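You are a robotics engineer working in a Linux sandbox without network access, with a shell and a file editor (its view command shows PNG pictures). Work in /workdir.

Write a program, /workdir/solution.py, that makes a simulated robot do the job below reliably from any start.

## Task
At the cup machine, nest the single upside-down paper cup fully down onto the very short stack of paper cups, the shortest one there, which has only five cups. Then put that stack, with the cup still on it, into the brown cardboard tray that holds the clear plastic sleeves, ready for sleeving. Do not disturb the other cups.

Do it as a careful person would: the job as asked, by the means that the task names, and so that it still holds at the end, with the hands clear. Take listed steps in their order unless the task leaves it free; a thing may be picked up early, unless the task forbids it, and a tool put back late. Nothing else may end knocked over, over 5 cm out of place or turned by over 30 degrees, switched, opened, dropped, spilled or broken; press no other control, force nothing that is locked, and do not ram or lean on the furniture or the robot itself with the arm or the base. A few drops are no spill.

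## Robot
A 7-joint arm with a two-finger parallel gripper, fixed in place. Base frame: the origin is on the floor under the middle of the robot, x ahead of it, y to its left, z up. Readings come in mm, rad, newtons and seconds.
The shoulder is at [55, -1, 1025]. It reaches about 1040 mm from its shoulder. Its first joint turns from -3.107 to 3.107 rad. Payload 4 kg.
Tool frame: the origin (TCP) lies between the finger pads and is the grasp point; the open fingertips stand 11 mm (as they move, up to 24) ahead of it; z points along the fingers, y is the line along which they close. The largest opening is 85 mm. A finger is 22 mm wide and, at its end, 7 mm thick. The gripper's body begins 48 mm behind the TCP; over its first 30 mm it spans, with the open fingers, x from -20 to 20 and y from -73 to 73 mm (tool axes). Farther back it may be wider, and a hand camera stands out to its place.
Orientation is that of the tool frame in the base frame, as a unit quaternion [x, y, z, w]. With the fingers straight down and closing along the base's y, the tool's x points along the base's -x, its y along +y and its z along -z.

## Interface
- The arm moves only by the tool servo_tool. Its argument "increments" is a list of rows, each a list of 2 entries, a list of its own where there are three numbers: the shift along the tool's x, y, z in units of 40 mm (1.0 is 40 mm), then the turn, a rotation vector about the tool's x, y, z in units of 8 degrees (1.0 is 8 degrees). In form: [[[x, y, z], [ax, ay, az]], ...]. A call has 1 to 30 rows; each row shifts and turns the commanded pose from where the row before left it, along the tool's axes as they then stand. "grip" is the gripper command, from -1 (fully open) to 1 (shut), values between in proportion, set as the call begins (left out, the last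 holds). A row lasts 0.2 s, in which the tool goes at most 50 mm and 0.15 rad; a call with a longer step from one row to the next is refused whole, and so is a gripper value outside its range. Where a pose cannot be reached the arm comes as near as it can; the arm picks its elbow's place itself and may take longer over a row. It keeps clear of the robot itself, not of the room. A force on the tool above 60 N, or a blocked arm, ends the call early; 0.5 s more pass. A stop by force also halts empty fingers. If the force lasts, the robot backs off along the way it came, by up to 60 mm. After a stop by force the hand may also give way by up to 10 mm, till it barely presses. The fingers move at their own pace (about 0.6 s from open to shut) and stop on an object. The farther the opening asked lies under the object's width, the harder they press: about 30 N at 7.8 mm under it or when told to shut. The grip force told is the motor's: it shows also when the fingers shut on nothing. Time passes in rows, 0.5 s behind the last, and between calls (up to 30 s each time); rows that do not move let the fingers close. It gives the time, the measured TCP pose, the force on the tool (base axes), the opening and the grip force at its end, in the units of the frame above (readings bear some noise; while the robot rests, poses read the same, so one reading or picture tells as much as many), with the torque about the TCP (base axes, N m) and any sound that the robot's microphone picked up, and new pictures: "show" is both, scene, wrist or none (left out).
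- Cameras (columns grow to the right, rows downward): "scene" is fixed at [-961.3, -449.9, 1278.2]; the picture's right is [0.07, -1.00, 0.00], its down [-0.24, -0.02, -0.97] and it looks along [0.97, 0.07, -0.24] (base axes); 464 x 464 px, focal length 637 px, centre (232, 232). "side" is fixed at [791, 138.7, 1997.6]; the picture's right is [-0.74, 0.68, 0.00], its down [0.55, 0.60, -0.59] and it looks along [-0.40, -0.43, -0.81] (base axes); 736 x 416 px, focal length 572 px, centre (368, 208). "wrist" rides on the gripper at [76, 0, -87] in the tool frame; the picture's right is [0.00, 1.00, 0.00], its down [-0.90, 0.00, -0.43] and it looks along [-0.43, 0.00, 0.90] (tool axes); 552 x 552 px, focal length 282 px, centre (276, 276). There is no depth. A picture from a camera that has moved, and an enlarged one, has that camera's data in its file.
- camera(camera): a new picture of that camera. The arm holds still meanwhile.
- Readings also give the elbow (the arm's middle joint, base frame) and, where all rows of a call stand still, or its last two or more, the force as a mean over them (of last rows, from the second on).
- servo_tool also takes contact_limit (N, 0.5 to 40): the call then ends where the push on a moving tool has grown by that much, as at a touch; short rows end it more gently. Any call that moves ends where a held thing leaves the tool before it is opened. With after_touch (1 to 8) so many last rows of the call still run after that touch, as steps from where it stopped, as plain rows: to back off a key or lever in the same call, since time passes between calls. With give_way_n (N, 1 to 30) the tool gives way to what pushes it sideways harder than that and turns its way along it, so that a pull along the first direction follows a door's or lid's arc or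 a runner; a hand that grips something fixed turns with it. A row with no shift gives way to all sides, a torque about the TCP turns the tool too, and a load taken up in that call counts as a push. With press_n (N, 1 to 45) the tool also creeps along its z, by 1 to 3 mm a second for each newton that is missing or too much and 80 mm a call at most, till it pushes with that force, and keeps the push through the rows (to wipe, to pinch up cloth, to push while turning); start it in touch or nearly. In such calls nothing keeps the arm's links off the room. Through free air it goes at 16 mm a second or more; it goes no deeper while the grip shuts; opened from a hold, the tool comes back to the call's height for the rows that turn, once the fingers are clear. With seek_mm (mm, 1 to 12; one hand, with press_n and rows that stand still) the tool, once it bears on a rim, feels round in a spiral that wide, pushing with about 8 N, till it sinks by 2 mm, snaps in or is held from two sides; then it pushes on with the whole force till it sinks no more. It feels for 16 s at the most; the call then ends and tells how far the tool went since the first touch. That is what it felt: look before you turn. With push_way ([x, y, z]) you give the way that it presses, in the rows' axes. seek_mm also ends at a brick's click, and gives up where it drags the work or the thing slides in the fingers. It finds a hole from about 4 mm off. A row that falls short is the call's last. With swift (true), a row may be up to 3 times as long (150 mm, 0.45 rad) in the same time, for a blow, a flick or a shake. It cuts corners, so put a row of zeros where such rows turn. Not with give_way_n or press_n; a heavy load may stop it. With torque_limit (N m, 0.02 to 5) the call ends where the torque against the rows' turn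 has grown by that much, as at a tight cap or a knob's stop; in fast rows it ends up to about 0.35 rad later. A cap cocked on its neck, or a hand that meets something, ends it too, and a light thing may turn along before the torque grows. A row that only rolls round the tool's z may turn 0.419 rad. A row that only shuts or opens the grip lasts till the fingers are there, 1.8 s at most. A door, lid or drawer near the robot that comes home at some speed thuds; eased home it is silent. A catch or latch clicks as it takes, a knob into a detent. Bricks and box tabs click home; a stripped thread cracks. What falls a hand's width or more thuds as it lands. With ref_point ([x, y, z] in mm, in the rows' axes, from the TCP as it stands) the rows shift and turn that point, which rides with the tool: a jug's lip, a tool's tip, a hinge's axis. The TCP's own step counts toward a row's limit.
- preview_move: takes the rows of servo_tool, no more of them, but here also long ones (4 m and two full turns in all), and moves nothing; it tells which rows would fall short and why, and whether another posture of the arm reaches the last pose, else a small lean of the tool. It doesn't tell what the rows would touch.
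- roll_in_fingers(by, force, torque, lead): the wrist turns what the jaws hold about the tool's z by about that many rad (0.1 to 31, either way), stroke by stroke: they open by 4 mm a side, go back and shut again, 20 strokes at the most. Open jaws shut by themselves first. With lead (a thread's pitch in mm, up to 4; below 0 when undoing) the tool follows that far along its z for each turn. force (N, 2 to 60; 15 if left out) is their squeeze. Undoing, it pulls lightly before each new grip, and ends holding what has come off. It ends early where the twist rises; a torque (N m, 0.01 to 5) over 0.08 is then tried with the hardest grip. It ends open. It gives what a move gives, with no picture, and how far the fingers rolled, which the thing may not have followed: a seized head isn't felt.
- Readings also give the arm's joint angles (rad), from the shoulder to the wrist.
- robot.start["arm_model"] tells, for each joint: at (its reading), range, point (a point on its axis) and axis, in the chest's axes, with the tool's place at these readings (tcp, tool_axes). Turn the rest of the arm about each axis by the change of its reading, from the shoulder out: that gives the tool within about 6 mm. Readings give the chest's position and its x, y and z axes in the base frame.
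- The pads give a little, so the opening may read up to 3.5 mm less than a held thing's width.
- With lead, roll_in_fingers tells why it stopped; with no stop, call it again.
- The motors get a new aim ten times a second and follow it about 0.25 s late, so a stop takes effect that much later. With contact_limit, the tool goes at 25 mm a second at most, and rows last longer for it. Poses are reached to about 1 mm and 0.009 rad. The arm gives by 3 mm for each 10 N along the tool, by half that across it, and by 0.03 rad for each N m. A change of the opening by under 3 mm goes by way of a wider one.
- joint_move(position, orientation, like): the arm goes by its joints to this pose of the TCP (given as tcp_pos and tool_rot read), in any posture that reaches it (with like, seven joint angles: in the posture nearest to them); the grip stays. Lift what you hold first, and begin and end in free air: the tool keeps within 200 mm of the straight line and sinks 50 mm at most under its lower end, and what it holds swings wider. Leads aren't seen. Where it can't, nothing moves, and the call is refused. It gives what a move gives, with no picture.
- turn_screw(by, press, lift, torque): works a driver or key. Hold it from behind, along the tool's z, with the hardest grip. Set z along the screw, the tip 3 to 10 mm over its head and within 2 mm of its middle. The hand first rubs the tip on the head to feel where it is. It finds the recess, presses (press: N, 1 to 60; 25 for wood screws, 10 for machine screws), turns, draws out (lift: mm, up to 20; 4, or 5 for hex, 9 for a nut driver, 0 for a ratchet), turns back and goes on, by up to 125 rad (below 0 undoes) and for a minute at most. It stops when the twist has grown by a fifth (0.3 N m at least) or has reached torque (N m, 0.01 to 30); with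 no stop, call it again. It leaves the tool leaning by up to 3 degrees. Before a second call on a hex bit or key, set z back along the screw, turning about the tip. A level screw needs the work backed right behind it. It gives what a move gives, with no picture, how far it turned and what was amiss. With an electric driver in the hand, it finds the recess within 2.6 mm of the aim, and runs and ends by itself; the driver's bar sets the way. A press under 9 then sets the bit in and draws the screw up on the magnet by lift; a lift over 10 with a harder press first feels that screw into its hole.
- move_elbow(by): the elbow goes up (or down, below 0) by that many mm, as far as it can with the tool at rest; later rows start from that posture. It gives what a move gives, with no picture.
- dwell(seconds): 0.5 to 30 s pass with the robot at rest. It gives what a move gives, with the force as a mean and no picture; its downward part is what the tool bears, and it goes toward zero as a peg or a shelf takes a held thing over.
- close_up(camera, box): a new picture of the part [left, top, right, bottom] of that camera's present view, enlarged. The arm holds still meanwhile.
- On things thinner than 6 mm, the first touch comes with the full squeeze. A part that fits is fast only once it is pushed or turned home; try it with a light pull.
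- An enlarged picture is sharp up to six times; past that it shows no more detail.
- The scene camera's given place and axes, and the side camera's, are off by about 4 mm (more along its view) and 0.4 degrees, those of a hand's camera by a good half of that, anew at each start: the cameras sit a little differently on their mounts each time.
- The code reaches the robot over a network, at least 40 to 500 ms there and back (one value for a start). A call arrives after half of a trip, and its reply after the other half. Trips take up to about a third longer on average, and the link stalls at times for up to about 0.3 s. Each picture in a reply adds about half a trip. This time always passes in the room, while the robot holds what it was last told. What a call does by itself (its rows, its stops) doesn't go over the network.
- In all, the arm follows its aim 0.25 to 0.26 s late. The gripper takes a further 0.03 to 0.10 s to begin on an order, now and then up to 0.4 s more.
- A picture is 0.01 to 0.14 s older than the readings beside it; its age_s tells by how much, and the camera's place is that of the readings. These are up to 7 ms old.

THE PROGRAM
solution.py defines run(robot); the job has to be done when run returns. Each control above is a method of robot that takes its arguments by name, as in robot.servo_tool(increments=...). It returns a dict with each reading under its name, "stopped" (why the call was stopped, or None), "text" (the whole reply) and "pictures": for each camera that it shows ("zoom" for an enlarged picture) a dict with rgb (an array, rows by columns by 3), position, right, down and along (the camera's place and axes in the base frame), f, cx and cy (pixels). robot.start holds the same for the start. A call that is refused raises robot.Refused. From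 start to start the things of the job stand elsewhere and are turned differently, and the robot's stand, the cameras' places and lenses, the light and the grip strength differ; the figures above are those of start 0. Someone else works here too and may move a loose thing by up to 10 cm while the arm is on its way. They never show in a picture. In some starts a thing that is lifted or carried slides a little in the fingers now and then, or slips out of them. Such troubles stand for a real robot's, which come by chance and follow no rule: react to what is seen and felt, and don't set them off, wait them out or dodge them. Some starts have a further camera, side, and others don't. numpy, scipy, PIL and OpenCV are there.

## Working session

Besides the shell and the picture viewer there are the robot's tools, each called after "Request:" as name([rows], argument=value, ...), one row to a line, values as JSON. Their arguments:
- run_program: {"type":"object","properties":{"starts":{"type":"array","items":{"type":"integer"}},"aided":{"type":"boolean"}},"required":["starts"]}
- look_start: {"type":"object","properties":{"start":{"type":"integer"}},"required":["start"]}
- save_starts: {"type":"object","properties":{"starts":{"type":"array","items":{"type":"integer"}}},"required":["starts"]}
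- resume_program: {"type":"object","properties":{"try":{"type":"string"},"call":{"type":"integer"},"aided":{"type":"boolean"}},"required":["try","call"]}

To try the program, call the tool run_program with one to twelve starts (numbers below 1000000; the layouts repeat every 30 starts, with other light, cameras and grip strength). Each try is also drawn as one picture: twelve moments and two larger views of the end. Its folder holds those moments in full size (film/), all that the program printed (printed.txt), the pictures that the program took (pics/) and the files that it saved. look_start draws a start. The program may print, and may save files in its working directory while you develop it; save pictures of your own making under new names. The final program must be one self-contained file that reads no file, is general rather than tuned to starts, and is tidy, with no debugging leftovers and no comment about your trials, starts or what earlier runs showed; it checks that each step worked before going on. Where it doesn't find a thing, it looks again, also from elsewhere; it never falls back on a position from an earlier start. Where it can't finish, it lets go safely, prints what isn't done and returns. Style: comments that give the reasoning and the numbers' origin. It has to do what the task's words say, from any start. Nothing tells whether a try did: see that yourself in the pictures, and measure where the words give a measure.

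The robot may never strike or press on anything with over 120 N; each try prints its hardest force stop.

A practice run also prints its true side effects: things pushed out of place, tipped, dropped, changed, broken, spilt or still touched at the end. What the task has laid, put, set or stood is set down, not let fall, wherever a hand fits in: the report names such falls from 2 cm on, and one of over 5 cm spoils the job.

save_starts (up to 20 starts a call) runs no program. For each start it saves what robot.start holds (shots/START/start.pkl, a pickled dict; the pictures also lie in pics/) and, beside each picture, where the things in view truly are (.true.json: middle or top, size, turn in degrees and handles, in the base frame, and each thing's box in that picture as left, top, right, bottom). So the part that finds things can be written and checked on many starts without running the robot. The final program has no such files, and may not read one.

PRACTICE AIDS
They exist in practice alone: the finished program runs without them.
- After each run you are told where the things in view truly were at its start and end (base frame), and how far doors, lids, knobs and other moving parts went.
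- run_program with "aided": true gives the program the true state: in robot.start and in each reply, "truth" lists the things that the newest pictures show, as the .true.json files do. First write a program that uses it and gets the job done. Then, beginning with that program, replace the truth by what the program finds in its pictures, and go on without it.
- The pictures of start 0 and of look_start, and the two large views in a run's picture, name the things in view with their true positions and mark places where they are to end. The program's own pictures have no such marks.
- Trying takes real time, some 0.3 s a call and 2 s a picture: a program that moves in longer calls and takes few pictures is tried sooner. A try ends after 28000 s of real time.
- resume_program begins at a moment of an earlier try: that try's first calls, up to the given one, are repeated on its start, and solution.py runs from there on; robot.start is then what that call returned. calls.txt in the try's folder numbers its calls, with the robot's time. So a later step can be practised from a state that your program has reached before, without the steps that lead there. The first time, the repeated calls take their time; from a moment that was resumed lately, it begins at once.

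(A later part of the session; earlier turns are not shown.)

```bash
cd /workdir && sed -n 1,480p main.py
```

```text
"""Nest the single paper cup onto the shortest stack, then stand that stack in the cardboard tray.

The hand camera first finds the machine by its yellow guard.  From then on everything is in the
machine's frame, in mm and degrees: the origin lies on the floor under the front right corner of
the deck, x runs into the machine, y to the left and z up.  Only the machine's fixed shape and the
shapes of a cup and of the tray are known beforehand (all measured in hand-camera pictures); where
the cups and the tray are is looked up, and looked up again just before the hand closes in.
"""
import contextlib
import itertools
from typing import NamedTuple

import cv2
import numpy as np
from scipy import ndimage, signal
from scipy.spatial.transform import Rotation

UP = np.array([0.0, 0.0, 1.0])


class Setback(Exception):
    """A step did not work out; the job goes on from a fresh look at the machine."""


# ---------------------------------------------------------------------------------------- geometry

def unit(v):
    return v / np.maximum(np.linalg.norm(v, axis=-1, keepdims=True), 1e-9)


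def grid(*axes):
    """Every combination of the given values, one per row."""
    return np.stack(np.meshgrid(*axes, indexing="ij"), -1).reshape(-1, len(axes)).astype(float)


def span(reach, step):
    return np.arange(-(reach // step), reach // step + 1) * step


def heading(degrees):
    angle = np.radians(degrees)
    return np.stack([np.cos(angle), np.sin(angle), 0 * angle], -1)


def bearing(v):
    return np.degrees(np.arctan2(v[1], v[0]))


def turn_z(degrees):
    return Rotation.from_euler("z", degrees, degrees=True).as_matrix()


def placed(points, places):
    """The points of a shape, once for each of the places (x, y, turn about z)."""
    c, s = np.cos(np.radians(places[:, 2:3])), np.sin(np.radians(places[:, 2:3]))
    x, y, z = np.transpose(points)
    return np.stack([places[:, :1] + c * x - s * y, places[:, 1:2] + s * x + c * y, 0 * c + z], -1)


def best_of(score, tries):
    values = np.concatenate([score(part) for part in np.array_split(tries, len(tries) // 4000 + 1)])
    return tries[values.argmax()], values.max()


def climb(score, start, steps, halvings=2):
    """Walk uphill from start on ever finer grids; gives the summit and its score."""
    offsets = np.array(list(itertools.product((0, -1, 1), repeat=len(start))))
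    for level in range(halvings + 1):
        for _ in range(10):
            previous = start
            start, value = best_of(score, start + offsets * steps / 2 ** level)
            if np.array_equal(start, previous):
                break
    return start, value


def tool_axes(az, tilt):
    """The tool's axes as columns.  The fingers close level, across the compass direction az, and
    lean toward az by tilt; the camera sits on the side away from az."""
    lean = Rotation.from_euler("y", -tilt, degrees=True).as_matrix()
    return turn_z(az) @ lean @ np.diag([-1.0, 1.0, -1.0])


class Pose(NamedTuple):
    at: np.ndarray
    az: float
    tilt: float

    @property
    def axes(self):
        return tool_axes(self.az, self.tilt)

    def shifted(self, by):
        return self._replace(at=self.at + by)

    def backed(self, mm):
        return self.shifted(-mm * self.axes[:, 2])


# ------------------------------------------------------------------------------------ what is where

LEDGE, DECK, SLEEVES = 750.0, 935.0, 761.0      # heights of the surfaces that cups stand on
CUP, STACK, NESTED = 50.0, 70.8, 75.0           # heights of one cup, of the stack, of both nested
RIM_RADIUS, BASE_RADIUS = 25.2, 18.9            # a cup's open end and its closed end
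WALL_TAPER = 0.102                              # radius gained per mm from the closed end
DISC_RADIUS, DISC_DEPTH = 17.4, 3.8             # the white disc sunk into the closed end
TRAY_TOP = 815.0


# Obstacles are upright prisms: (x, y, turn, half length, half width, rounding, top).
def block(x0, x1, y0, y1, top):
    return (x0 + x1) / 2, (y0 + y1) / 2, 0, (x1 - x0) / 2, (y1 - y0) / 2, 0, top


def bar(a, b, radius, top):
    run = np.subtract(b, a)[:2]
    return a[0] + run[0] / 2, a[1] + run[1] / 2, bearing(run), np.hypot(*run) / 2, 0, radius, top


MACHINE = [
    block(-169, 400, -512, 900, LEDGE),
    block(0, 400, 0, 900, DECK),
    block(21, 108, 135, 280, 1040),             # yellow guard
    block(21, 105, 119, 315, 938),              # its foot plate
    block(53, 400, 173, 258, 1400),             # the lever that rises out of it
    block(83, 105, 36, 94, 959),                # start and stop buttons
    bar((23, 23), (54, 40), 7, 975),            # lifting eye, at its widest
    bar((30, 27), (47, 37), 7, 991),            # lifting eye, its crown
    block(190, 400, -270, 173, 1100),           # rails at the back
    block(30, 400, -520, -300, 1400),           # feeder behind the tray
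    block(-177, 400, -900, -512, 1500),         # cabinet on the right
]

# Between the lifting eye and the guard, at the deck's front, both fingers fit beside the stack.
DECK_FRONT = np.array([26.0, 85.0, DECK])


class Cups(NamedTuple):
    """A cup or a stack: the middle of its open end, the way to its closed end, and its length."""
    foot: np.ndarray
    axis: np.ndarray
    height: float

    @property
    def standing(self):
        return self.axis[2] > 0.9

    @property
    def obstacle(self):
        top = self.foot + self.height * self.axis
        return bar(self.foot, top, RIM_RADIUS, top[2] if self.standing else self.foot[2] + RIM_RADIUS)


class Hold(NamedTuple):
    """How cups sit in the hand: their foot in the tool's frame, the tool's tilt at which they are
    upright, their length, and their width between the pads."""
    foot: np.ndarray
    tilt: float
    height: float
    width: float

    @property
    def axis(self):
        return tool_axes(0, self.tilt).T @ UP

    def pose(self, foot, az):
        """The tool pose that stands the cups on foot."""
        return Pose(foot - tool_axes(az, self.tilt) @ self.foot, az, self.tilt)


def hold_at(tilt, up, ahead, height, width):
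    """The hold with the TCP `up` above the foot and the cups' axis `ahead` of it toward az."""
    return Hold(tool_axes(0, tilt).T @ (ahead, 0, -up), tilt, height, width)


# The pads reach 21 mm past the TCP and are 22 mm wide.  The cup is held by its upper two thirds,
# so that the fingers stay above the buttons and beside the eye when it goes onto the stack.
CUP_HOLDS = [hold_at(20, 38, 0, CUP, 45.5), hold_at(-40, 38, -5, CUP, 45.5)]
# Only the lowest 20 mm of the nested stack are the stack's own rims.  From the front at 45 degrees
# the pads reach down to 5 mm above the foot, which leaves room for the stack to slide in them; from
# above, the palm meets the top cup when they are 10 mm above it, so that is the second choice.
STACK_HOLDS = [hold_at(-45, 28, -7, NESTED, 50), hold_at(20, 33, 0, NESTED, 50)]
HOVER = 60.0                                    # above its seat, the cup clears the stack by 14 mm
OPEN = 60.0                                     # 5 mm of play on each side of the rims


def filled(x, y, z, step):
    return grid(*(np.linspace(a, b, int(np.ceil((b - a) / step)) + 1) for a, b in (x, y, z)))


def hand_points(opening):
    """Points that fill the hand, in the tool's frame, from its data and from pictures of it."""
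    half = opening / 2
    finger = np.vstack([filled((-11, 11), (half, half + 7), (-17, 21), 8),
                        filled((-13.5, 13.5), (half, half + 14), (-27, -4), 9),
                        filled((-19, 19), (half - 5, half + 32), (-44, -24), 10)])
    return np.vstack([finger, finger * (1, -1, 1),
                      filled((-20, 20), (-70, 70), (-100, -48), 18),        # palm and linkage
                      filled((-55, 40), (-20, 20), (-125, -85), 20),        # connector box
                      filled((65, 100), (-14, 14), (-122, -87), 18),        # camera
                      filled((-38, 38), (-38, 38), (-300, -100), 38)])      # wrist


def load_points(hold):
    """The hand's points together with those of the cups that it holds."""
    around = RIM_RADIUS * heading(np.arange(0, 360, 30)) @ tool_axes(0, hold.tilt)
    rings = [hold.foot + up * hold.axis + around for up in (0, hold.height - CUP / 2)]
    return np.vstack([hand_points(hold.width), *rings])


def gaps(points, poses, obstacles):
    """For each obstacle, how near the points come to it in any of the poses."""
    x, y, turn, half_length, half_width, rounding, top = np.transpose(obstacles)
    nearest = np.full(len(obstacles), np.inf)
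    for pose in poses:
        p = points @ pose.axes.T + pose.at
        local = ((p[:, :1] - x) + 1j * (p[:, 1:2] - y)) * np.exp(-1j * np.radians(turn))
        flat = np.hypot(np.maximum(abs(local.real) - half_length, 0),
                        np.maximum(abs(local.imag) - half_width, 0)) - rounding
        distance = np.hypot(np.maximum(flat, 0), np.maximum(p[:, 2:] - top, 0))
        nearest = np.minimum(nearest, distance.min(0))
    return nearest


# ------------------------------------------------------------------------------------------- seeing

class View:
    """A hand-camera picture with its camera, in the arm's working frame."""

    def __init__(self, picture, arm):
        self.rgb = np.asarray(picture["rgb"], np.float32)
        self.tcp, self.tool = arm.measured()
        self.eye = (np.array(picture["position"]) - arm.origin) @ arm.rot + self.tool @ arm.eye_shift
        self.axes = np.array([picture[name] for name in ("right", "down", "along")]) @ arm.rot
        self.f = picture["f"]
        self.centre = np.array([picture["cx"], picture["cy"]]) - 0.5
        # The weakest channel tells white paper from yellow and brown; its logarithm makes
        # contrasts independent of the light.
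        self.white = np.log(self.rgb.min(2) + 20)
        self.warm = np.maximum(self.rgb[..., 0] - self.rgb[..., 2], 0)

    def project(self, points):
        p = (points - self.eye) @ self.axes.T
        return self.centre + self.f * p[..., :2] / np.maximum(p[..., 2:], 1e-3)

    def on_plane(self, pixel, z):
        ray = np.append((pixel - self.centre) / self.f, 1) @ self.axes
        return self.eye + ray * (z - self.eye[2]) / ray[2]


def blurred(image, sigma):
    return cv2.GaussianBlur(image, (0, 0), sigma)


def read(image, pixels):
    return ndimage.map_coordinates(image, [pixels[..., 1], pixels[..., 0]], order=1)


def step_score(view, image, edges, gap):
    """A function that tells, for places (x, y, turn) of a shape, by how much the image rises across
    the shape's edges.  An edge is (start, end, the way to its high side); gap is in mm."""
    points = np.vstack([np.linspace(a, b, 12) for a, b, _ in edges])
    across = np.repeat([(*way, 0) for _, _, way in edges], 12, 0) * gap
    image = blurred(image, 0.35 * gap)

    def score(places, shift=0):
        high, low = (read(image, view.project(placed(points + side, places) - shift))
                     for side in (across, -across))
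        return (high - low).mean(1)
    return score


# The guard's outline about the middle of its U-shaped top; the high side is the yellow one.
GUARD_MIDDLE = np.array([45.0, 207.0, 0.0])
GUARD_EDGES = [
    ((-10.5, -55, 1040), (-10.5, 0, 1040), (-1, 0)),        # back of the front wall
    ((-10.5, 2, 1040), (-10.5, 57, 1040), (-1, 0)),
    ((-24, -67, DECK), (-24, 68, DECK), (1, 0)),            # its foot
    ((-9, 72.5, 1040), (55, 72.5, 1040), (0, -1)),          # left wall
    ((-5, 61.5, 1040), (55, 61.5, 1040), (0, 1)),
    ((-21, -72, 1040), (15, -72, 1040), (0, 1)),            # right wall
    ((-7, -58.5, 1040), (7, -58.5, 1040), (0, -1)),
]
GUARD_FITS = 0.52       # the guard in full view scores 0.6 to 0.8, a sunlit carton up to 0.45


def yellow_patches(view):
    """For each large patch of the guard's colour: its middle pixel, and the picture's yellowness
    scaled so that this patch reads about 1."""
    hue, saturation, value = cv2.split(cv2.cvtColor(blurred(view.rgb, 0.8), cv2.COLOR_RGB2HSV))
    paint = (hue > 26) & (hue < 54) & (saturation > 0.55) & (value > 50)    # the paint's hue is 36
    count, labels, stats, middles = cv2.connectedComponentsWithStats(paint.astype(np.uint8))
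    for i in range(1, count):
        if stats[i, cv2.CC_STAT_AREA] > 800:
            yield middles[i], np.minimum(view.warm / np.percentile(view.warm[labels == i], 60), 1)


def find_guard(view):
    """The best place (x, y, turn) for the guard, its score, and the yellowness it was found in."""
    best = None, 0, None
    for middle, yellow in yellow_patches(view):
        score = step_score(view, yellow, GUARD_EDGES, 5)
        x, y, _ = view.on_plane(middle, 1000)
        facing = bearing((x, y) - view.eye[:2])
        place, _ = best_of(score, grid(x + span(48, 6), y + span(48, 6), facing + span(84, 6)))
        place, value = climb(score, place, (3, 3, 3))
        if value > best[1]:
            best = place, value, yellow
    return best


def refine_guard(views):
    """The guard's place together with the error of the camera's place on the hand.  That error, a
    few mm, turns with the hand, so views taken with the hand turned differently tell it apart."""
    finds = [find_guard(view) for view in views]
    if min(value for _, value, _ in finds) < GUARD_FITS:
        raise Setback("the yellow guard is not where it seemed to be")
    fit = np.append(np.mean([place for place, _, _ in finds], 0), (0, 0, 0))
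    for gap in (4, 2):
        scores = [step_score(view, yellow, GUARD_EDGES, gap) for view, (_, _, yellow) in zip(views, finds)]
        fit, _ = climb(lambda fits: sum(score(fits[:, :3], (fits[:, 3:] @ view.tool.T)[:, None])
                                        for view, score in zip(views, scores)),
                       fit, np.array([1, 1, 0.3, 1, 1, 1]) * gap / 4)
    return fit[:3], fit[3:]


# The tray about the middle of its pile of sleeves: the inside of its brown rim, and the pale pile.
TRAY_RIM = [
    ((-123, 77, TRAY_TOP), (102, 75, TRAY_TOP), (0, 1)),
    ((107, 71, TRAY_TOP), (145, -68, TRAY_TOP), (0.96, 0.26)),
    ((132, -92, TRAY_TOP), (-68, -98, TRAY_TOP), (0, -1)),
    ((-91, -87, TRAY_TOP), (-127, 76, TRAY_TOP), (-0.98, -0.21)),
]
TRAY_PILE = [
    ((-95, 42, SLEEVES), (95, 58, SLEEVES), (0.08, -1)),
    ((104, 50, SLEEVES), (111, -30, SLEEVES), (-1, -0.08)),
]


def find_tray(view, around, reach, swing):
    """The tray's place (x, y, turn) within reach and swing of around, and its score."""
    rim = step_score(view, np.minimum(view.warm / 40, 1), TRAY_RIM, 5)
    pile = step_score(view, view.white, TRAY_PILE, 6)

    def score(places):
        return rim(places) + 0.2 * pile(places)
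    place, _ = best_of(score, around + grid(span(reach, 6), span(reach, 6), span(swing, 4)))
    return climb(score, place, (3, 3, 2))


def tray_walls(place):
    ends = placed([end for a, b, way in TRAY_RIM for end in (a, b)], place[None])[0]
    return [bar(a, b, 3, TRAY_TOP + 2) for a, b in zip(ends, np.roll(ends, -1, 0))]


def find_tops(views):
    """The closed ends (x, y, z) of all standing cups and stacks.  Each view is laid onto level
    planes 5 mm apart; at the right height a smooth bright disc shows at one spot in all of them."""
    xs, ys, zs = np.arange(-200, 200, 2), np.arange(-520, 460, 2), np.arange(785, 1045, 5)
    dx, dy = np.mgrid[-24:25:2, -24:25:2]
    ring = np.exp(-0.5 * ((np.hypot(dx, dy) - BASE_RADIUS) / 1.2) ** 2)
    ring /= ring.sum() * BASE_RADIUS
    inside = np.hypot(dx, dy) < 12
    kernels = np.array([ring * dx, ring * dy, -1.0 * inside / inside.sum()], np.float32)
    whites = [blurred(view.white, 0.8) for view in views]
    corners = grid((0, len(xs) - 1), (0, len(ys) - 1)).astype(np.float32)
    votes = []
    for z in zs:
        each = []
        for view, white in zip(views, whites):
            pixels = view.project(grid(xs[[0, -1]], ys[[0, -1]], [z])).astype(np.float32)
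            warp = cv2.getPerspectiveTransform(pixels, corners[:, ::-1].copy())
            gx, gy = np.gradient(cv2.warpPerspective(white, warp, (len(ys), len(xs))))
            steep = np.sqrt(gx * gx + gy * gy)
            slopes = np.array([gx, gy, steep]) / (steep + 0.05)
            each.append(signal.fftconvolve(slopes, kernels, "same", axes=(1, 2)).sum(0))
        # Two views agree by chance now and then, three hardly ever; the others may be blocked.
        votes.append(np.sort(each, 0)[-3:-1].mean(0))
    best, level = np.max(votes, 0), np.argmax(votes, 0)
    tops = []
    while best.max() > 0.22:
        i, j = np.unravel_index(best.argmax(), best.shape)
        tops.append(np.array([xs[i], ys[j], zs[level[i, j]]], float))
        best[np.hypot(xs[:, None] - xs[i], ys - ys[j]) < 2 * BASE_RADIUS] = 0
    return tops


def outline(feet, axes, height, eye):
    """The edges that cups show to the eye, each as points, the outward and the lengthwise direction
    there, whether it is in sight, and whether its inner side is sure to be the brighter one."""
    feet, axes = feet[:, None], axes[:, None]
    level = ((eye - feet) * axes).sum(-1, keepdims=True)
    near = unit(eye - feet - level * axes)
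    side = np.cross(axes, near)
    distance = np.maximum(((eye - feet) * near).sum(-1, keepdims=True), 1)
    graze = np.arccos(np.clip((BASE_RADIUS + WALL_TAPER * (height - level)) / distance, -1, 1))

    def arc(radius, up, middle, half):
        angle = middle + half * np.linspace(-1, 1, 14)[:, None]
        out = np.cos(angle) * near + np.sin(angle) * side
        return feet + up * axes + radius * out, out, np.cross(axes, out)

    def flank(angle):
        out = np.cos(angle) * near + np.sin(angle) * side
        down = np.linspace(3, CUP - 8, 8)[:, None]
        points = feet + (height - down) * axes + (BASE_RADIUS + WALL_TAPER * down) * out
        return points, out, WALL_TAPER * out - axes

    from_above = level > height
    return [(*arc(BASE_RADIUS, height, np.pi * from_above, 1.5), True, True),
            (*arc(DISC_RADIUS, height - DISC_DEPTH, np.pi, 1.3), from_above, True),
            (*arc(RIM_RADIUS, 0.6, np.pi * (level < 0), 1.5), True, False),
            (*flank(graze), graze < 2.6, False),
            (*flank(-graze), graze < 2.6, False)]


def outline_score(view, blur):
    """A function that tells, from 0 to 1, how well outlines of cups lie on edges in the picture."""
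    down, right = np.gradient(blurred(view.white, blur))
    slope = (right + 1j * down) * blur

    def score(feet, axes, height):
        total = count = 0
        edges = outline(feet, np.broadcast_to(axes, feet.shape), np.reshape(height, (-1, 1, 1)), view.eye)
        for points, out, along, seen, brighter in edges:
            pixels = view.project(points)
            normal = 1j * ((view.project(points + along) - pixels) @ (1, 1j))
            normal *= np.sign((normal.conj() * ((view.project(points + out) - pixels) @ (1, 1j))).real)
            g = read(slope, pixels)
            fall = -(g * normal.conj()).real / (abs(normal) + 1e-9)
            fall = np.maximum(fall, 0 if brighter else -0.5 * fall)
            weight = np.broadcast_to(seen, points.shape)[..., 0]
            # An edge counts by its direction and, only up to a contrast of some 15 %, by its strength.
            total = total + (weight * fall ** 2 / (abs(g) + 1e-6) / (abs(g) + 0.05)).sum(1)
            count = count + weight.sum(1)
        return total / count
    return score


FITS = 0.5      # true outlines score 0.6 to 0.85, chance ones stay under 0.4


def fit_outline(view, shape, tries, steps):
    """Fit the parameters that shape turns into feet, axes and heights.  A blurred picture picks one
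    of the tries; a sharp one is then searched round it, since the closed end has several edges
    close together and a plain climb may settle on the wrong one."""
    coarse, fine = outline_score(view, 2.5), outline_score(view, 1.0)
    fit, _ = best_of(lambda fits: coarse(*shape(fits)), tries)
    fit, _ = best_of(lambda fits: fine(*shape(fits)), fit + grid(*[span(4, 1)] * len(steps)) * steps)
    return climb(lambda fits: fine(*shape(fits)), fit, np.array(steps) / 2)


def find_standing(view, cups, reach):
    """The standing cups within reach of where they were, or None."""
    def shape(fits):
        return fits, UP, cups.height
    foot, value = fit_outline(view, shape, cups.foot + grid(span(reach, 2), span(reach, 2), [0]), (0.8, 0.8, 0.8))
    return cups._replace(foot=foot) if value > FITS else None


def find_hold(view, hold):
    """The hold as the picture shows it, or None.  Flat pads let the cups shift and swing only in
    their own plane."""
    def shape(fits):
        axes = np.stack([-np.sin(np.radians(fits[:, 3])), 0 * fits[:, 3], -np.cos(np.radians(fits[:, 3]))], -1)
        return view.tcp + fits[:, :3] @ view.tool.T, axes @ view.tool.T, hold.height
    tries = (*hold.foot, hold.tilt) + grid(span(14, 2), [0], span(14, 2), span(15, 3))
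    fit, value = fit_outline(view, shape, tries, (0.8, 0.4, 0.8, 1))
    return hold._replace(foot=fit[:3], tilt=fit[3]) if value > FITS else None


# ------------------------------------------------------------------------------------------ the arm

SHOULDER = np.array([60.0, 0.0, 1025.0])        # on the first joint's axis, in the base frame
UPPER_ARM, FOREARM, HAND = 421.0, 314.4, 309.5  # shoulder to elbow to wrist to TCP, from the arm model
CAMERA_ON_HAND = np.array([76.0, 0.0, -87.0])
STILL = [[0, 0, 0], [0, 0, 0]]


class Arm:
```

```bash
cd /workdir && sed -n 481,1000p main.py
```

```text
    """Moves the tool in a working frame: the base frame at first, the machine's once it is found."""

    def __init__(self, robot):
        self.robot = robot
        self.rot, self.origin, self.eye_shift = np.eye(3), np.zeros(3), np.zeros(3)
        self.reply = robot.start
        self.asked = 85.0
        self.aim = self.measured()      # rows add to the commanded pose, so that is tracked

    def reframe(self, rot, origin):
        """Change to a frame given in the present one."""
        self.aim = (self.aim[0] - origin) @ rot, rot.T @ self.aim[1]
        self.rot, self.origin = self.rot @ rot, self.origin + self.rot @ origin

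    def measured(self):
        return ((np.array(self.reply["tcp_pos"]) - self.origin) @ self.rot,
                self.rot.T @ Rotation.from_quat(self.reply["tool_rot"]).as_matrix())

    @property
    def pose(self):
        at, axes = self.aim
        az = bearing(axes[:, 1]) - 90
        return Pose(at, az, np.degrees(np.arctan2(axes[:, 2] @ heading(az), -axes[2, 2])))

    @property
    def shoulder(self):
        return (SHOULDER - self.origin) @ self.rot

    @property
    def holding(self):
        """Empty fingers arrive at the opening asked for and then press no more."""
        return self.reply["gripper_force"] > 3 and self.reply["opening"] > self.asked + 2

    def twist(self, pose):
        """az counted from the direction straight away from the robot, where the last joint ends."""
        return (pose.az - bearing(pose.at - self.shoulder)) % 360

    def raised_elbow(self, pose):
        """Where the elbow is for this pose when it is as high as it can be."""
        run = pose.backed(HAND).at - self.shoulder
        stretch = np.linalg.norm(run)
        spread = np.arccos(np.clip((stretch ** 2 + UPPER_ARM ** 2 - FOREARM ** 2) / (2 * stretch * UPPER_ARM), -1, 1))
        slope = np.arcsin(run[2] / stretch) + spread
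        return self.shoulder + UPPER_ARM * (np.cos(slope) * heading(bearing(run)) + np.sin(slope) * UP)

    def strain(self, pose):
        """By how many mm or degrees a pose lies beyond what the arm does well with its elbow up.  The
        limits keep a little short of the stretched arm's 735 mm and the wrist's 117 degrees."""
        wrist = pose.backed(HAND).at
        stretch = np.linalg.norm(wrist - self.shoulder)
        bend = np.degrees(np.arccos(unit(wrist - self.raised_elbow(pose)) @ pose.axes[:, 2]))
        return max(stretch - 720, 280 - stretch, bend - 113, abs(self.twist(pose) - 180) - 140)

    def path(self, poses, step):
        """Poses from the present one through the given ones, a row's length apart.  The hand turns
        the way round that keeps the last joint off its end."""
        dense = []
        for a, b in zip([self.pose, *poses], poses):
            swing = (bearing(b.at - self.shoulder) - bearing(a.at - self.shoulder) + 180) % 360 - 180
            turn, lean = self.twist(b) - self.twist(a) + swing, b.tilt - a.tilt
            rows = int(np.ceil(max(np.linalg.norm(b.at - a.at) / step, np.hypot(turn, lean) / 7, 0.1)))
            dense += [Pose(a.at + (b.at - a.at) * t, a.az + turn * t, a.tilt + lean * t)
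                      for t in np.arange(1, rows + 1) / rows]
        return dense

    def move(self, *poses, step=35, **options):
        """Go through the poses; gives the reason if the arm stopped on the way."""
        path = self.path(poses, step)
        for first in range(0, len(path), 30):
            rows = []
            for pose in path[first:first + 30]:
                at, axes = self.aim
                turn = Rotation.from_matrix(axes.T @ pose.axes).as_rotvec(degrees=True)
                rows.append([((pose.at - at) @ axes / 40).tolist(), (turn / 8).tolist()])
                self.aim = pose.at, pose.axes
            self.reply = self.robot.servo_tool(increments=rows, **options)
            at, axes = self.measured()
            slant = Rotation.from_matrix(axes @ self.aim[1].T).as_rotvec()
            if self.reply["stopped"] or np.linalg.norm(at - self.aim[0]) > 12 or np.linalg.norm(slant) > 0.07:
                self.aim = at, axes
                return self.reply["stopped"] or "the arm fell short"
            # Part of what the servo leaves is lasting and part is new with every move, so half of
            # it is taken into the next one.
            self.aim = (self.aim[0] + at) / 2, Rotation.from_rotvec(slant / 2).as_matrix() @ self.aim[1]
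        return None

    def go(self, *poses, **options):
        """A move that has to arrive."""
        stopped = self.move(*poses, **options)
        if stopped:
            raise Setback(stopped)

    def settle(self, pose, **options):
        """Go to a pose and take out what the servo leaves, which can be 2 or 3 mm."""
        for _ in range(4):
            self.go(pose, step=20, **options)
            if np.linalg.norm(self.measured()[0] - pose.at) < 1.3:
                break

    def grip(self, opening):
        self.asked = opening
        self.reply = self.robot.servo_tool(increments=[STILL] * 2, grip=1 - 2 * opening / 85)

    def look(self):
        """A picture is a little older than its readings, so the arm first comes to rest."""
        self.reply = self.robot.servo_tool(increments=[STILL], show="wrist")
        if not self.reply["pictures"]:
            self.reply = self.robot.camera(camera="wrist")
        return View(self.reply["pictures"]["wrist"], self)

    # The servo lets the elbow wander, most of all while the upper arm stands upright, and in the end
    # a joint runs into its stop.  These two bring it back.

    def raise_elbow(self):
        sag = self.raised_elbow(self.pose)[2] - self.reply["elbow"][2]
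        if sag > 30:
            with contextlib.suppress(self.robot.Refused):
                self.reply = self.robot.move_elbow(by=float(sag))

    def swing(self, pose):
        """Go through free air by the joints, to a posture with the elbow up and the wrist in
        mid-range; tells whether the robot found a way."""
        at, axes = self.origin + self.rot @ pose.at, self.rot @ pose.axes
        like = [np.radians(bearing(at - SHOULDER)), 0.2, 0, 1.3, 0, 1.6, np.radians(self.twist(pose) - 180)]
        try:
            self.reply = self.robot.joint_move(position=at.tolist(), like=like,
                                               orientation=Rotation.from_matrix(axes).as_quat().tolist())
        except self.robot.Refused:
            return False
        self.aim = self.measured()
        return not self.reply["stopped"]


# ------------------------------------------------------------------------------------------ the job

def camera_pose(x, y, z, az, tilt=-30):
    """The pose that puts the camera at a point; at a tilt of -25 it looks straight down."""
    return Pose(np.array([x, y, z]) - tool_axes(az, tilt) @ CAMERA_ON_HAND, az, tilt)


# Looking poses, with the fingers well above the guard.  The survey of the ledge begins in the middle,
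# where there is most room for a change of posture; its third pose is over the tray's end.
GUARD_VIEWS = [camera_pose(-140, 330, 1280, 180), camera_pose(-110, 240, 1280, 240),
               camera_pose(-110, 150, 1280, 120)]
LEDGE_VIEWS = [camera_pose(x, y, 1280, 180)
               for x, y in ((-180, -60), (-120, -220), (-190, -370), (-100, 130), (-140, 330))]
HIGH = 1170.0                                   # the TCP's height in those poses
COMPASS = np.arange(0, 360, 10)


class Job:
    def __init__(self, robot):
        self.arm = Arm(robot)
        self.cup = self.stack = self.tray = self.hold = None
        self.others = []                        # the tall stacks, as obstacles
        self.nested = False

    # Planning

    def obstacles(self, *wanted):
        """All that the hand must keep off: everything but the cups it is after."""
        loose = [cups.obstacle for cups in (self.cup, self.stack)
                 if cups and not any(cups is other for other in wanted)]
        return MACHINE + self.others + loose + ([] if self.tray is None else tray_walls(self.tray))

    def clearest(self, options, obstacles, stages=lambda pose: [pose]):
        """The pose that leaves the open hand the most room in all its stages, or None if each is out
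        of reach or within 2 mm of something.  Among equals, the one that needs the least turning."""
        best, lowest = None, np.inf
        hand = hand_points(OPEN)
        for pose in options:
            if max(map(self.arm.strain, stages(pose))) < 0:
                room = gaps(hand, stages(pose), obstacles)
                cost = (np.maximum(30 - room, 0) ** 2).sum()
                cost += 0.3 * abs(self.arm.twist(pose) - self.arm.twist(self.arm.pose))
                if room.min() > 2 and cost < lowest:
                    best, lowest = pose, cost
        return best

    def grasp_pose(self, cups, hold, foot=None):
        foot = cups.foot if foot is None else foot
        return self.clearest([hold.pose(foot, az) for az in COMPASS], self.obstacles(cups),
                             lambda pose: [pose, pose.backed(30), pose.backed(70)])

    def nest_pose(self, hold):
        seat = self.stack.foot + (NESTED - CUP) * UP
        return self.clearest([hold.pose(seat, az) for az in np.arange(0, 360, 5)], self.obstacles(self.stack),
                             lambda pose: [pose, pose.shifted(25 * UP), pose.shifted(HOVER * UP)])

    def travel(self, goal):
        """Go to a pose by the shortest of some simple routes (straight, or level at some height and
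        perhaps drawn back from the machine) that stays within reach and keeps 25 mm from everything
        that neither of its ends is nearer to."""
        start, obstacles = self.arm.pose, self.obstacles()
        points = load_points(self.hold) if self.hold else hand_points(self.arm.asked)
        needed = np.minimum(gaps(points, [start, goal], obstacles), 25) - 1
        allowed = max(self.arm.strain(start), self.arm.strain(goal), 0) + 1
        routes = [[goal]]
        for z, back, turned in itertools.product(np.arange(min(start.at[2], goal.at[2]), HIGH + 35, 35),
                                                 (np.inf, -120, -190), ((start, goal), (start, start), (goal, goal))):
            routes.append([like._replace(at=np.array([min(end.at[0], back), end.at[1], z]))
                           for end, like in zip((start, goal), turned)] + [goal])
        routes.sort(key=lambda route: round(sum(np.linalg.norm(b.at - a.at) for a, b in zip([start, *route], route))))
        for route in routes:
            path = self.arm.path(route, 20)
            if max(map(self.arm.strain, path)) < allowed and all(
                    (gaps(points, [pose], obstacles) >= needed).all() for pose in path):
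                for corner in route:
                    self.arm.go(corner)
                    self.check_hand()
                    self.arm.raise_elbow()
                return
        raise Setback("no clear way for the hand")

    # Looking

    def find_machine(self):
        """Sweep the camera round the robot, at about the start pose's radius, until the guard shows."""
        arm = self.arm

        def lookout(direction):
            return Pose(arm.shoulder + 380 * heading(direction) + 175 * UP, direction + 180, -45)

        arm.grip(85)
        now = bearing(arm.pose.at - arm.shoulder)
        for nudge, share in itertools.product((0, 5, -5), (0.5, 0.75, 0.25, 0)):
            if arm.swing(lookout(share * now + nudge)):     # out of the start posture, whatever it is
                break
        directions = [0, 45, -45, 90, -90, 135, -135, 22, -22, 68, -68]
        while directions:
            now, direction = bearing(arm.pose.at - arm.shoulder), directions.pop(0)
            if not arm.swing(lookout(direction)):
                arm.go(*map(lookout, np.linspace(now, direction, int(abs(direction - now) / 10) + 2)))
            place, value, _ = find_guard(arm.look())
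            if value > GUARD_FITS:
                break
            if value > 0.3 and direction % 1 == 0:      # perhaps the guard at the picture's edge: face it
                directions.insert(0, bearing(place[:2] - arm.shoulder[:2]))
        else:
            raise Setback("the machine's yellow guard is nowhere to be seen")
        self.enter_frame(place)
        arm.swing(GUARD_VIEWS[0])
        views = []
        for pose in GUARD_VIEWS:
            arm.go(pose)
            views.append(arm.look())
        place, arm.eye_shift = refine_guard(views)
        self.enter_frame(place)

    def enter_frame(self, guard):
        rot = turn_z(guard[2])
        self.arm.reframe(rot, np.append(guard[:2], 0) - rot @ GUARD_MIDDLE)

    def in_tray(self, point):
        x, y, _ = (point - np.append(self.tray[:2], 0)) @ turn_z(self.tray[2])
        return abs(x) < 115 and -90 < y < 75

    def floor_under(self, point):
        return DECK if point[0] > 0 and point[1] > 0 else SLEEVES if self.in_tray(point) else LEDGE

    def survey(self, shift):
        """Find the tray and all cups afresh.  The single cup and the short stack are told from the
        other stacks, which are 130 mm high or more, by their height above what they stand on."""
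        self.arm.grip(85)
        self.travel(LEDGE_VIEWS[0].shifted(shift))
        views = []
        for pose in LEDGE_VIEWS:
            if not self.arm.swing(pose.shifted(shift)):
                self.travel(pose.shifted(shift))
            views.append(self.arm.look())
        self.tray, value = find_tray(views[2], np.append(views[2].eye[:2] + (80, 0), 0), 150, 28)
        if value < 0.3:
            self.tray = None
            raise Setback("the tray is not to be seen")
        self.cup = self.stack = None
        self.others = []
        for top in find_tops(views):
            foot = np.append(top[:2], self.floor_under(top))
            height = top[2] - foot[2]
            if abs(height - CUP) < 10 and not self.cup:
                self.cup = Cups(foot, UP, CUP)
            elif abs(height - STACK) < 11 and not self.stack:
                self.stack = Cups(foot, UP, STACK)
            elif height > CUP / 2:
                self.others.append(bar(top, top, RIM_RADIUS + 3, top[2] + 5))    # they lean a little
        self.nested = self.nested and not self.cup
        if not self.stack or not (self.cup or self.nested):
            raise Setback("the single cup is not to be seen" if self.stack else "the short stack is not to be seen")
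        if self.nested:
            self.stack = self.stack._replace(height=NESTED)

    def look_again(self, view, cups):
        """Where the cups are in this view; someone may have moved them by up to 100 mm."""
        found = find_standing(view, cups, 12) or find_standing(view, cups, 110)
        if not found:
            raise Setback("the cups are no longer where they were")
        return found

    def check_hand(self):
        if self.hold and not self.arm.holding:
            raise Setback("the cups slipped out of the fingers")

    def check_hold(self, view):
        self.check_hand()
        self.hold = find_hold(view, self.hold) or self.hold

    # Handling

    def pick(self, name, holds):
        """Close the fingers on self.cup or self.stack, with the first of the holds that has room."""
        self.arm.grip(OPEN)
        for _ in range(4):
            cups = getattr(self, name)
            for hold in holds:
                pose = self.grasp_pose(cups, hold)
                if pose:
                    break
            else:
                raise Setback(f"no room for the fingers at the {name}")
            self.travel(pose.backed(70))
            seen = self.look_again(self.arm.look(), cups)
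            setattr(self, name, seen)
            if np.linalg.norm(seen.foot - cups.foot) < 6:
                break
        else:
            raise Setback(f"the {name} does not stay in place")
        pose = hold.pose(np.append(seen.foot[:2], cups.foot[2]), pose.az)
        self.arm.settle(pose.backed(45))
        self.arm.settle(pose, contact_limit=5)
        # The squeeze is about 4 N for each mm under the width, but grippers differ: a weak one is
        # sent on to its limit, which it reaches 8 mm under.
        self.arm.grip(hold.width - 5.5)
        if self.arm.holding and self.arm.reply["gripper_force"] < 20:
            self.arm.grip(hold.width - 9)
        if not self.arm.holding or abs(self.arm.reply["opening"] - hold.width) > 3.5:
            raise Setback(f"the fingers missed the {name}")
        self.hold = hold
        setattr(self, name, None)

    def lower(self, foot, az, force):
        """Lower the held cups toward foot until they touch; gives where their foot came to rest.
        They may have slid in the fingers on the way, so that is taken from a new picture."""
        touched = self.arm.move(self.hold.pose(foot - 20 * UP, az), step=5, contact_limit=force)
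        view = self.arm.look()
        self.check_hold(view)
        if not touched:
            raise Setback("nothing was felt under the cups")
        return view.tcp + view.tool @ self.hold.foot

    def release(self):
        self.hold = None
        self.arm.grip(OPEN)
        self.arm.go(self.arm.pose.backed(70), step=20)

    def nest(self):
        arm = self.arm
        self.pick("cup", [hold for hold in CUP_HOLDS if self.nest_pose(hold)])
        arm.go(arm.pose.shifted(60 * UP))
        for _ in range(4):
            # From beside the stack, one picture shows both it and the held cup, so what is left of
            # the camera's error drops out of the step from one to the other.
            seated = self.nest_pose(self.hold)
            beside = seated and self.clearest(
                [seated.shifted(HOVER * UP + side * seated.axes[:, 1]) for side in (55, -55)], self.obstacles())
            if not beside:
                raise Setback("no room for the hand at the stack")
            self.travel(beside)
            view = arm.look()
            self.check_hold(view)
            before, self.stack = self.stack, self.look_again(view, self.stack)
            if np.linalg.norm(self.stack.foot - before.foot) > 10:
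                continue
            seat = self.stack.foot + (NESTED - CUP) * UP
            arm.go(self.hold.pose(seat + HOVER * UP, seated.az), step=20)
            self.check_hold(arm.look())
            arm.settle(self.hold.pose(seat + HOVER * UP, seated.az))
            excess = self.lower(seat, seated.az, 6)[2] - seat[2]
            if 2.5 < excess < 10:               # more than the pictures' error: push once more, harder
                excess = self.lower(seat, seated.az, 10)[2] - seat[2]
            if excess < 6:
                break
            arm.go(self.hold.pose(seat + HOVER * UP, seated.az), step=10)
        else:
            raise Setback("the cup does not go fully down on the stack")
        self.stack = Cups(np.append(self.stack.foot[:2], before.foot[2]), UP, NESTED)
        self.nested = True
        self.draw_forward()
        self.release()

    def draw_forward(self):
        """With the fingers still on its top cup, slide the stack to where it can be gripped low."""
        stack = self.stack
        if stack.foot[2] != DECK or stack.foot[0] > 70:
            return
        start = self.arm.pose.shifted(1.5 * UP)         # takes the pressure off the deck
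        self.arm.go(start, start.shifted(DECK_FRONT - stack.foot), step=5)
        self.stack = stack._replace(foot=DECK_FRONT)

    def deliver(self):
        arm = self.arm
        self.pick("stack", STACK_HOLDS)
        arm.go(arm.pose.shifted(12 * UP), step=10)
        arm.go(arm.pose.backed(50))
        spot = np.append(self.tray[:2], SLEEVES) + 10 * heading(self.tray[2])
        pose = self.clearest([self.hold.pose(spot, az) for az in COMPASS], self.obstacles(),
                             lambda pose: [pose, pose.backed(70), pose.shifted(150 * UP)])
        if not pose:
            raise Setback("no room for the hand in the tray")
        self.travel(pose.shifted(150 * UP))
        view = arm.look()
        self.check_hold(view)
        # The hand hides most of the tray here: enough shows to confirm its place, not to search for it.
        if find_tray(view, self.tray, 6, 0)[1] < 0.12:
            raise Setback("the tray is no longer where it was")
        arm.settle(self.hold.pose(np.append(spot[:2], TRAY_TOP + 15), pose.az))
        foot = self.lower(spot, pose.az, 3)
        if abs(foot[2] - SLEEVES) > 15:
            raise Setback("the stack met something above the sleeves")
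        self.stack = Cups(foot, UP, NESTED)
        self.release()

    def set_aside(self):
        """Stand the held cups on the free part of the ledge."""
        pose = self.clearest([self.hold.pose(np.array([-90, y, LEDGE]), az) for y in (140, 200, 260) for az in COMPASS],
                             self.obstacles(), lambda pose: [pose, pose.backed(70), pose.shifted(30 * UP)])
        if not pose:
            raise Setback("no room on the ledge")
        self.travel(pose.shifted(30 * UP))
        self.check_hold(self.arm.look())
        self.lower(pose.at + pose.axes @ self.hold.foot, pose.az, 3)

    def free_hand(self):
        """After a setback: put down what is held, open the fingers and draw them back."""
        arm = self.arm
        arm.move(arm.pose)                      # a slip may be reported only by the next call
        if self.hold and arm.holding:
            try:
                arm.go(arm.pose.shifted(20 * UP))
                self.set_aside()
            except Setback:
                if arm.holding:
                    arm.move(arm.pose.shifted((LEDGE - arm.pose.at[2]) * UP), contact_limit=3)
        self.hold = None
        arm.grip(max(OPEN, arm.asked))
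        if arm.pose.at[2] < HIGH - 70:
            arm.move(arm.pose.backed(70), contact_limit=10)

    def work(self):
        """Every round begins with a survey, so the last one confirms that the job is done."""
        self.find_machine()
        for attempt in range(8):
            try:
                self.survey(attempt % 2 * np.array([-30.0, 25.0, 0.0]))
                if not self.nested:
                    self.nest()
                if self.in_tray(self.stack.foot):
                    return
                self.deliver()
            except Setback as why:
                print("Setback:", why)
                self.free_hand()
        raise Setback("too many setbacks")


def run(robot):
    job = Job(robot)
    try:
        job.work()
        print("Done: the cup is nested on the short stack, and the stack stands in the tray.")
    except Setback as why:
        print("Not done:", "the stack is not in the tray" if job.nested else "the cup is not nested", f"({why}).")
```

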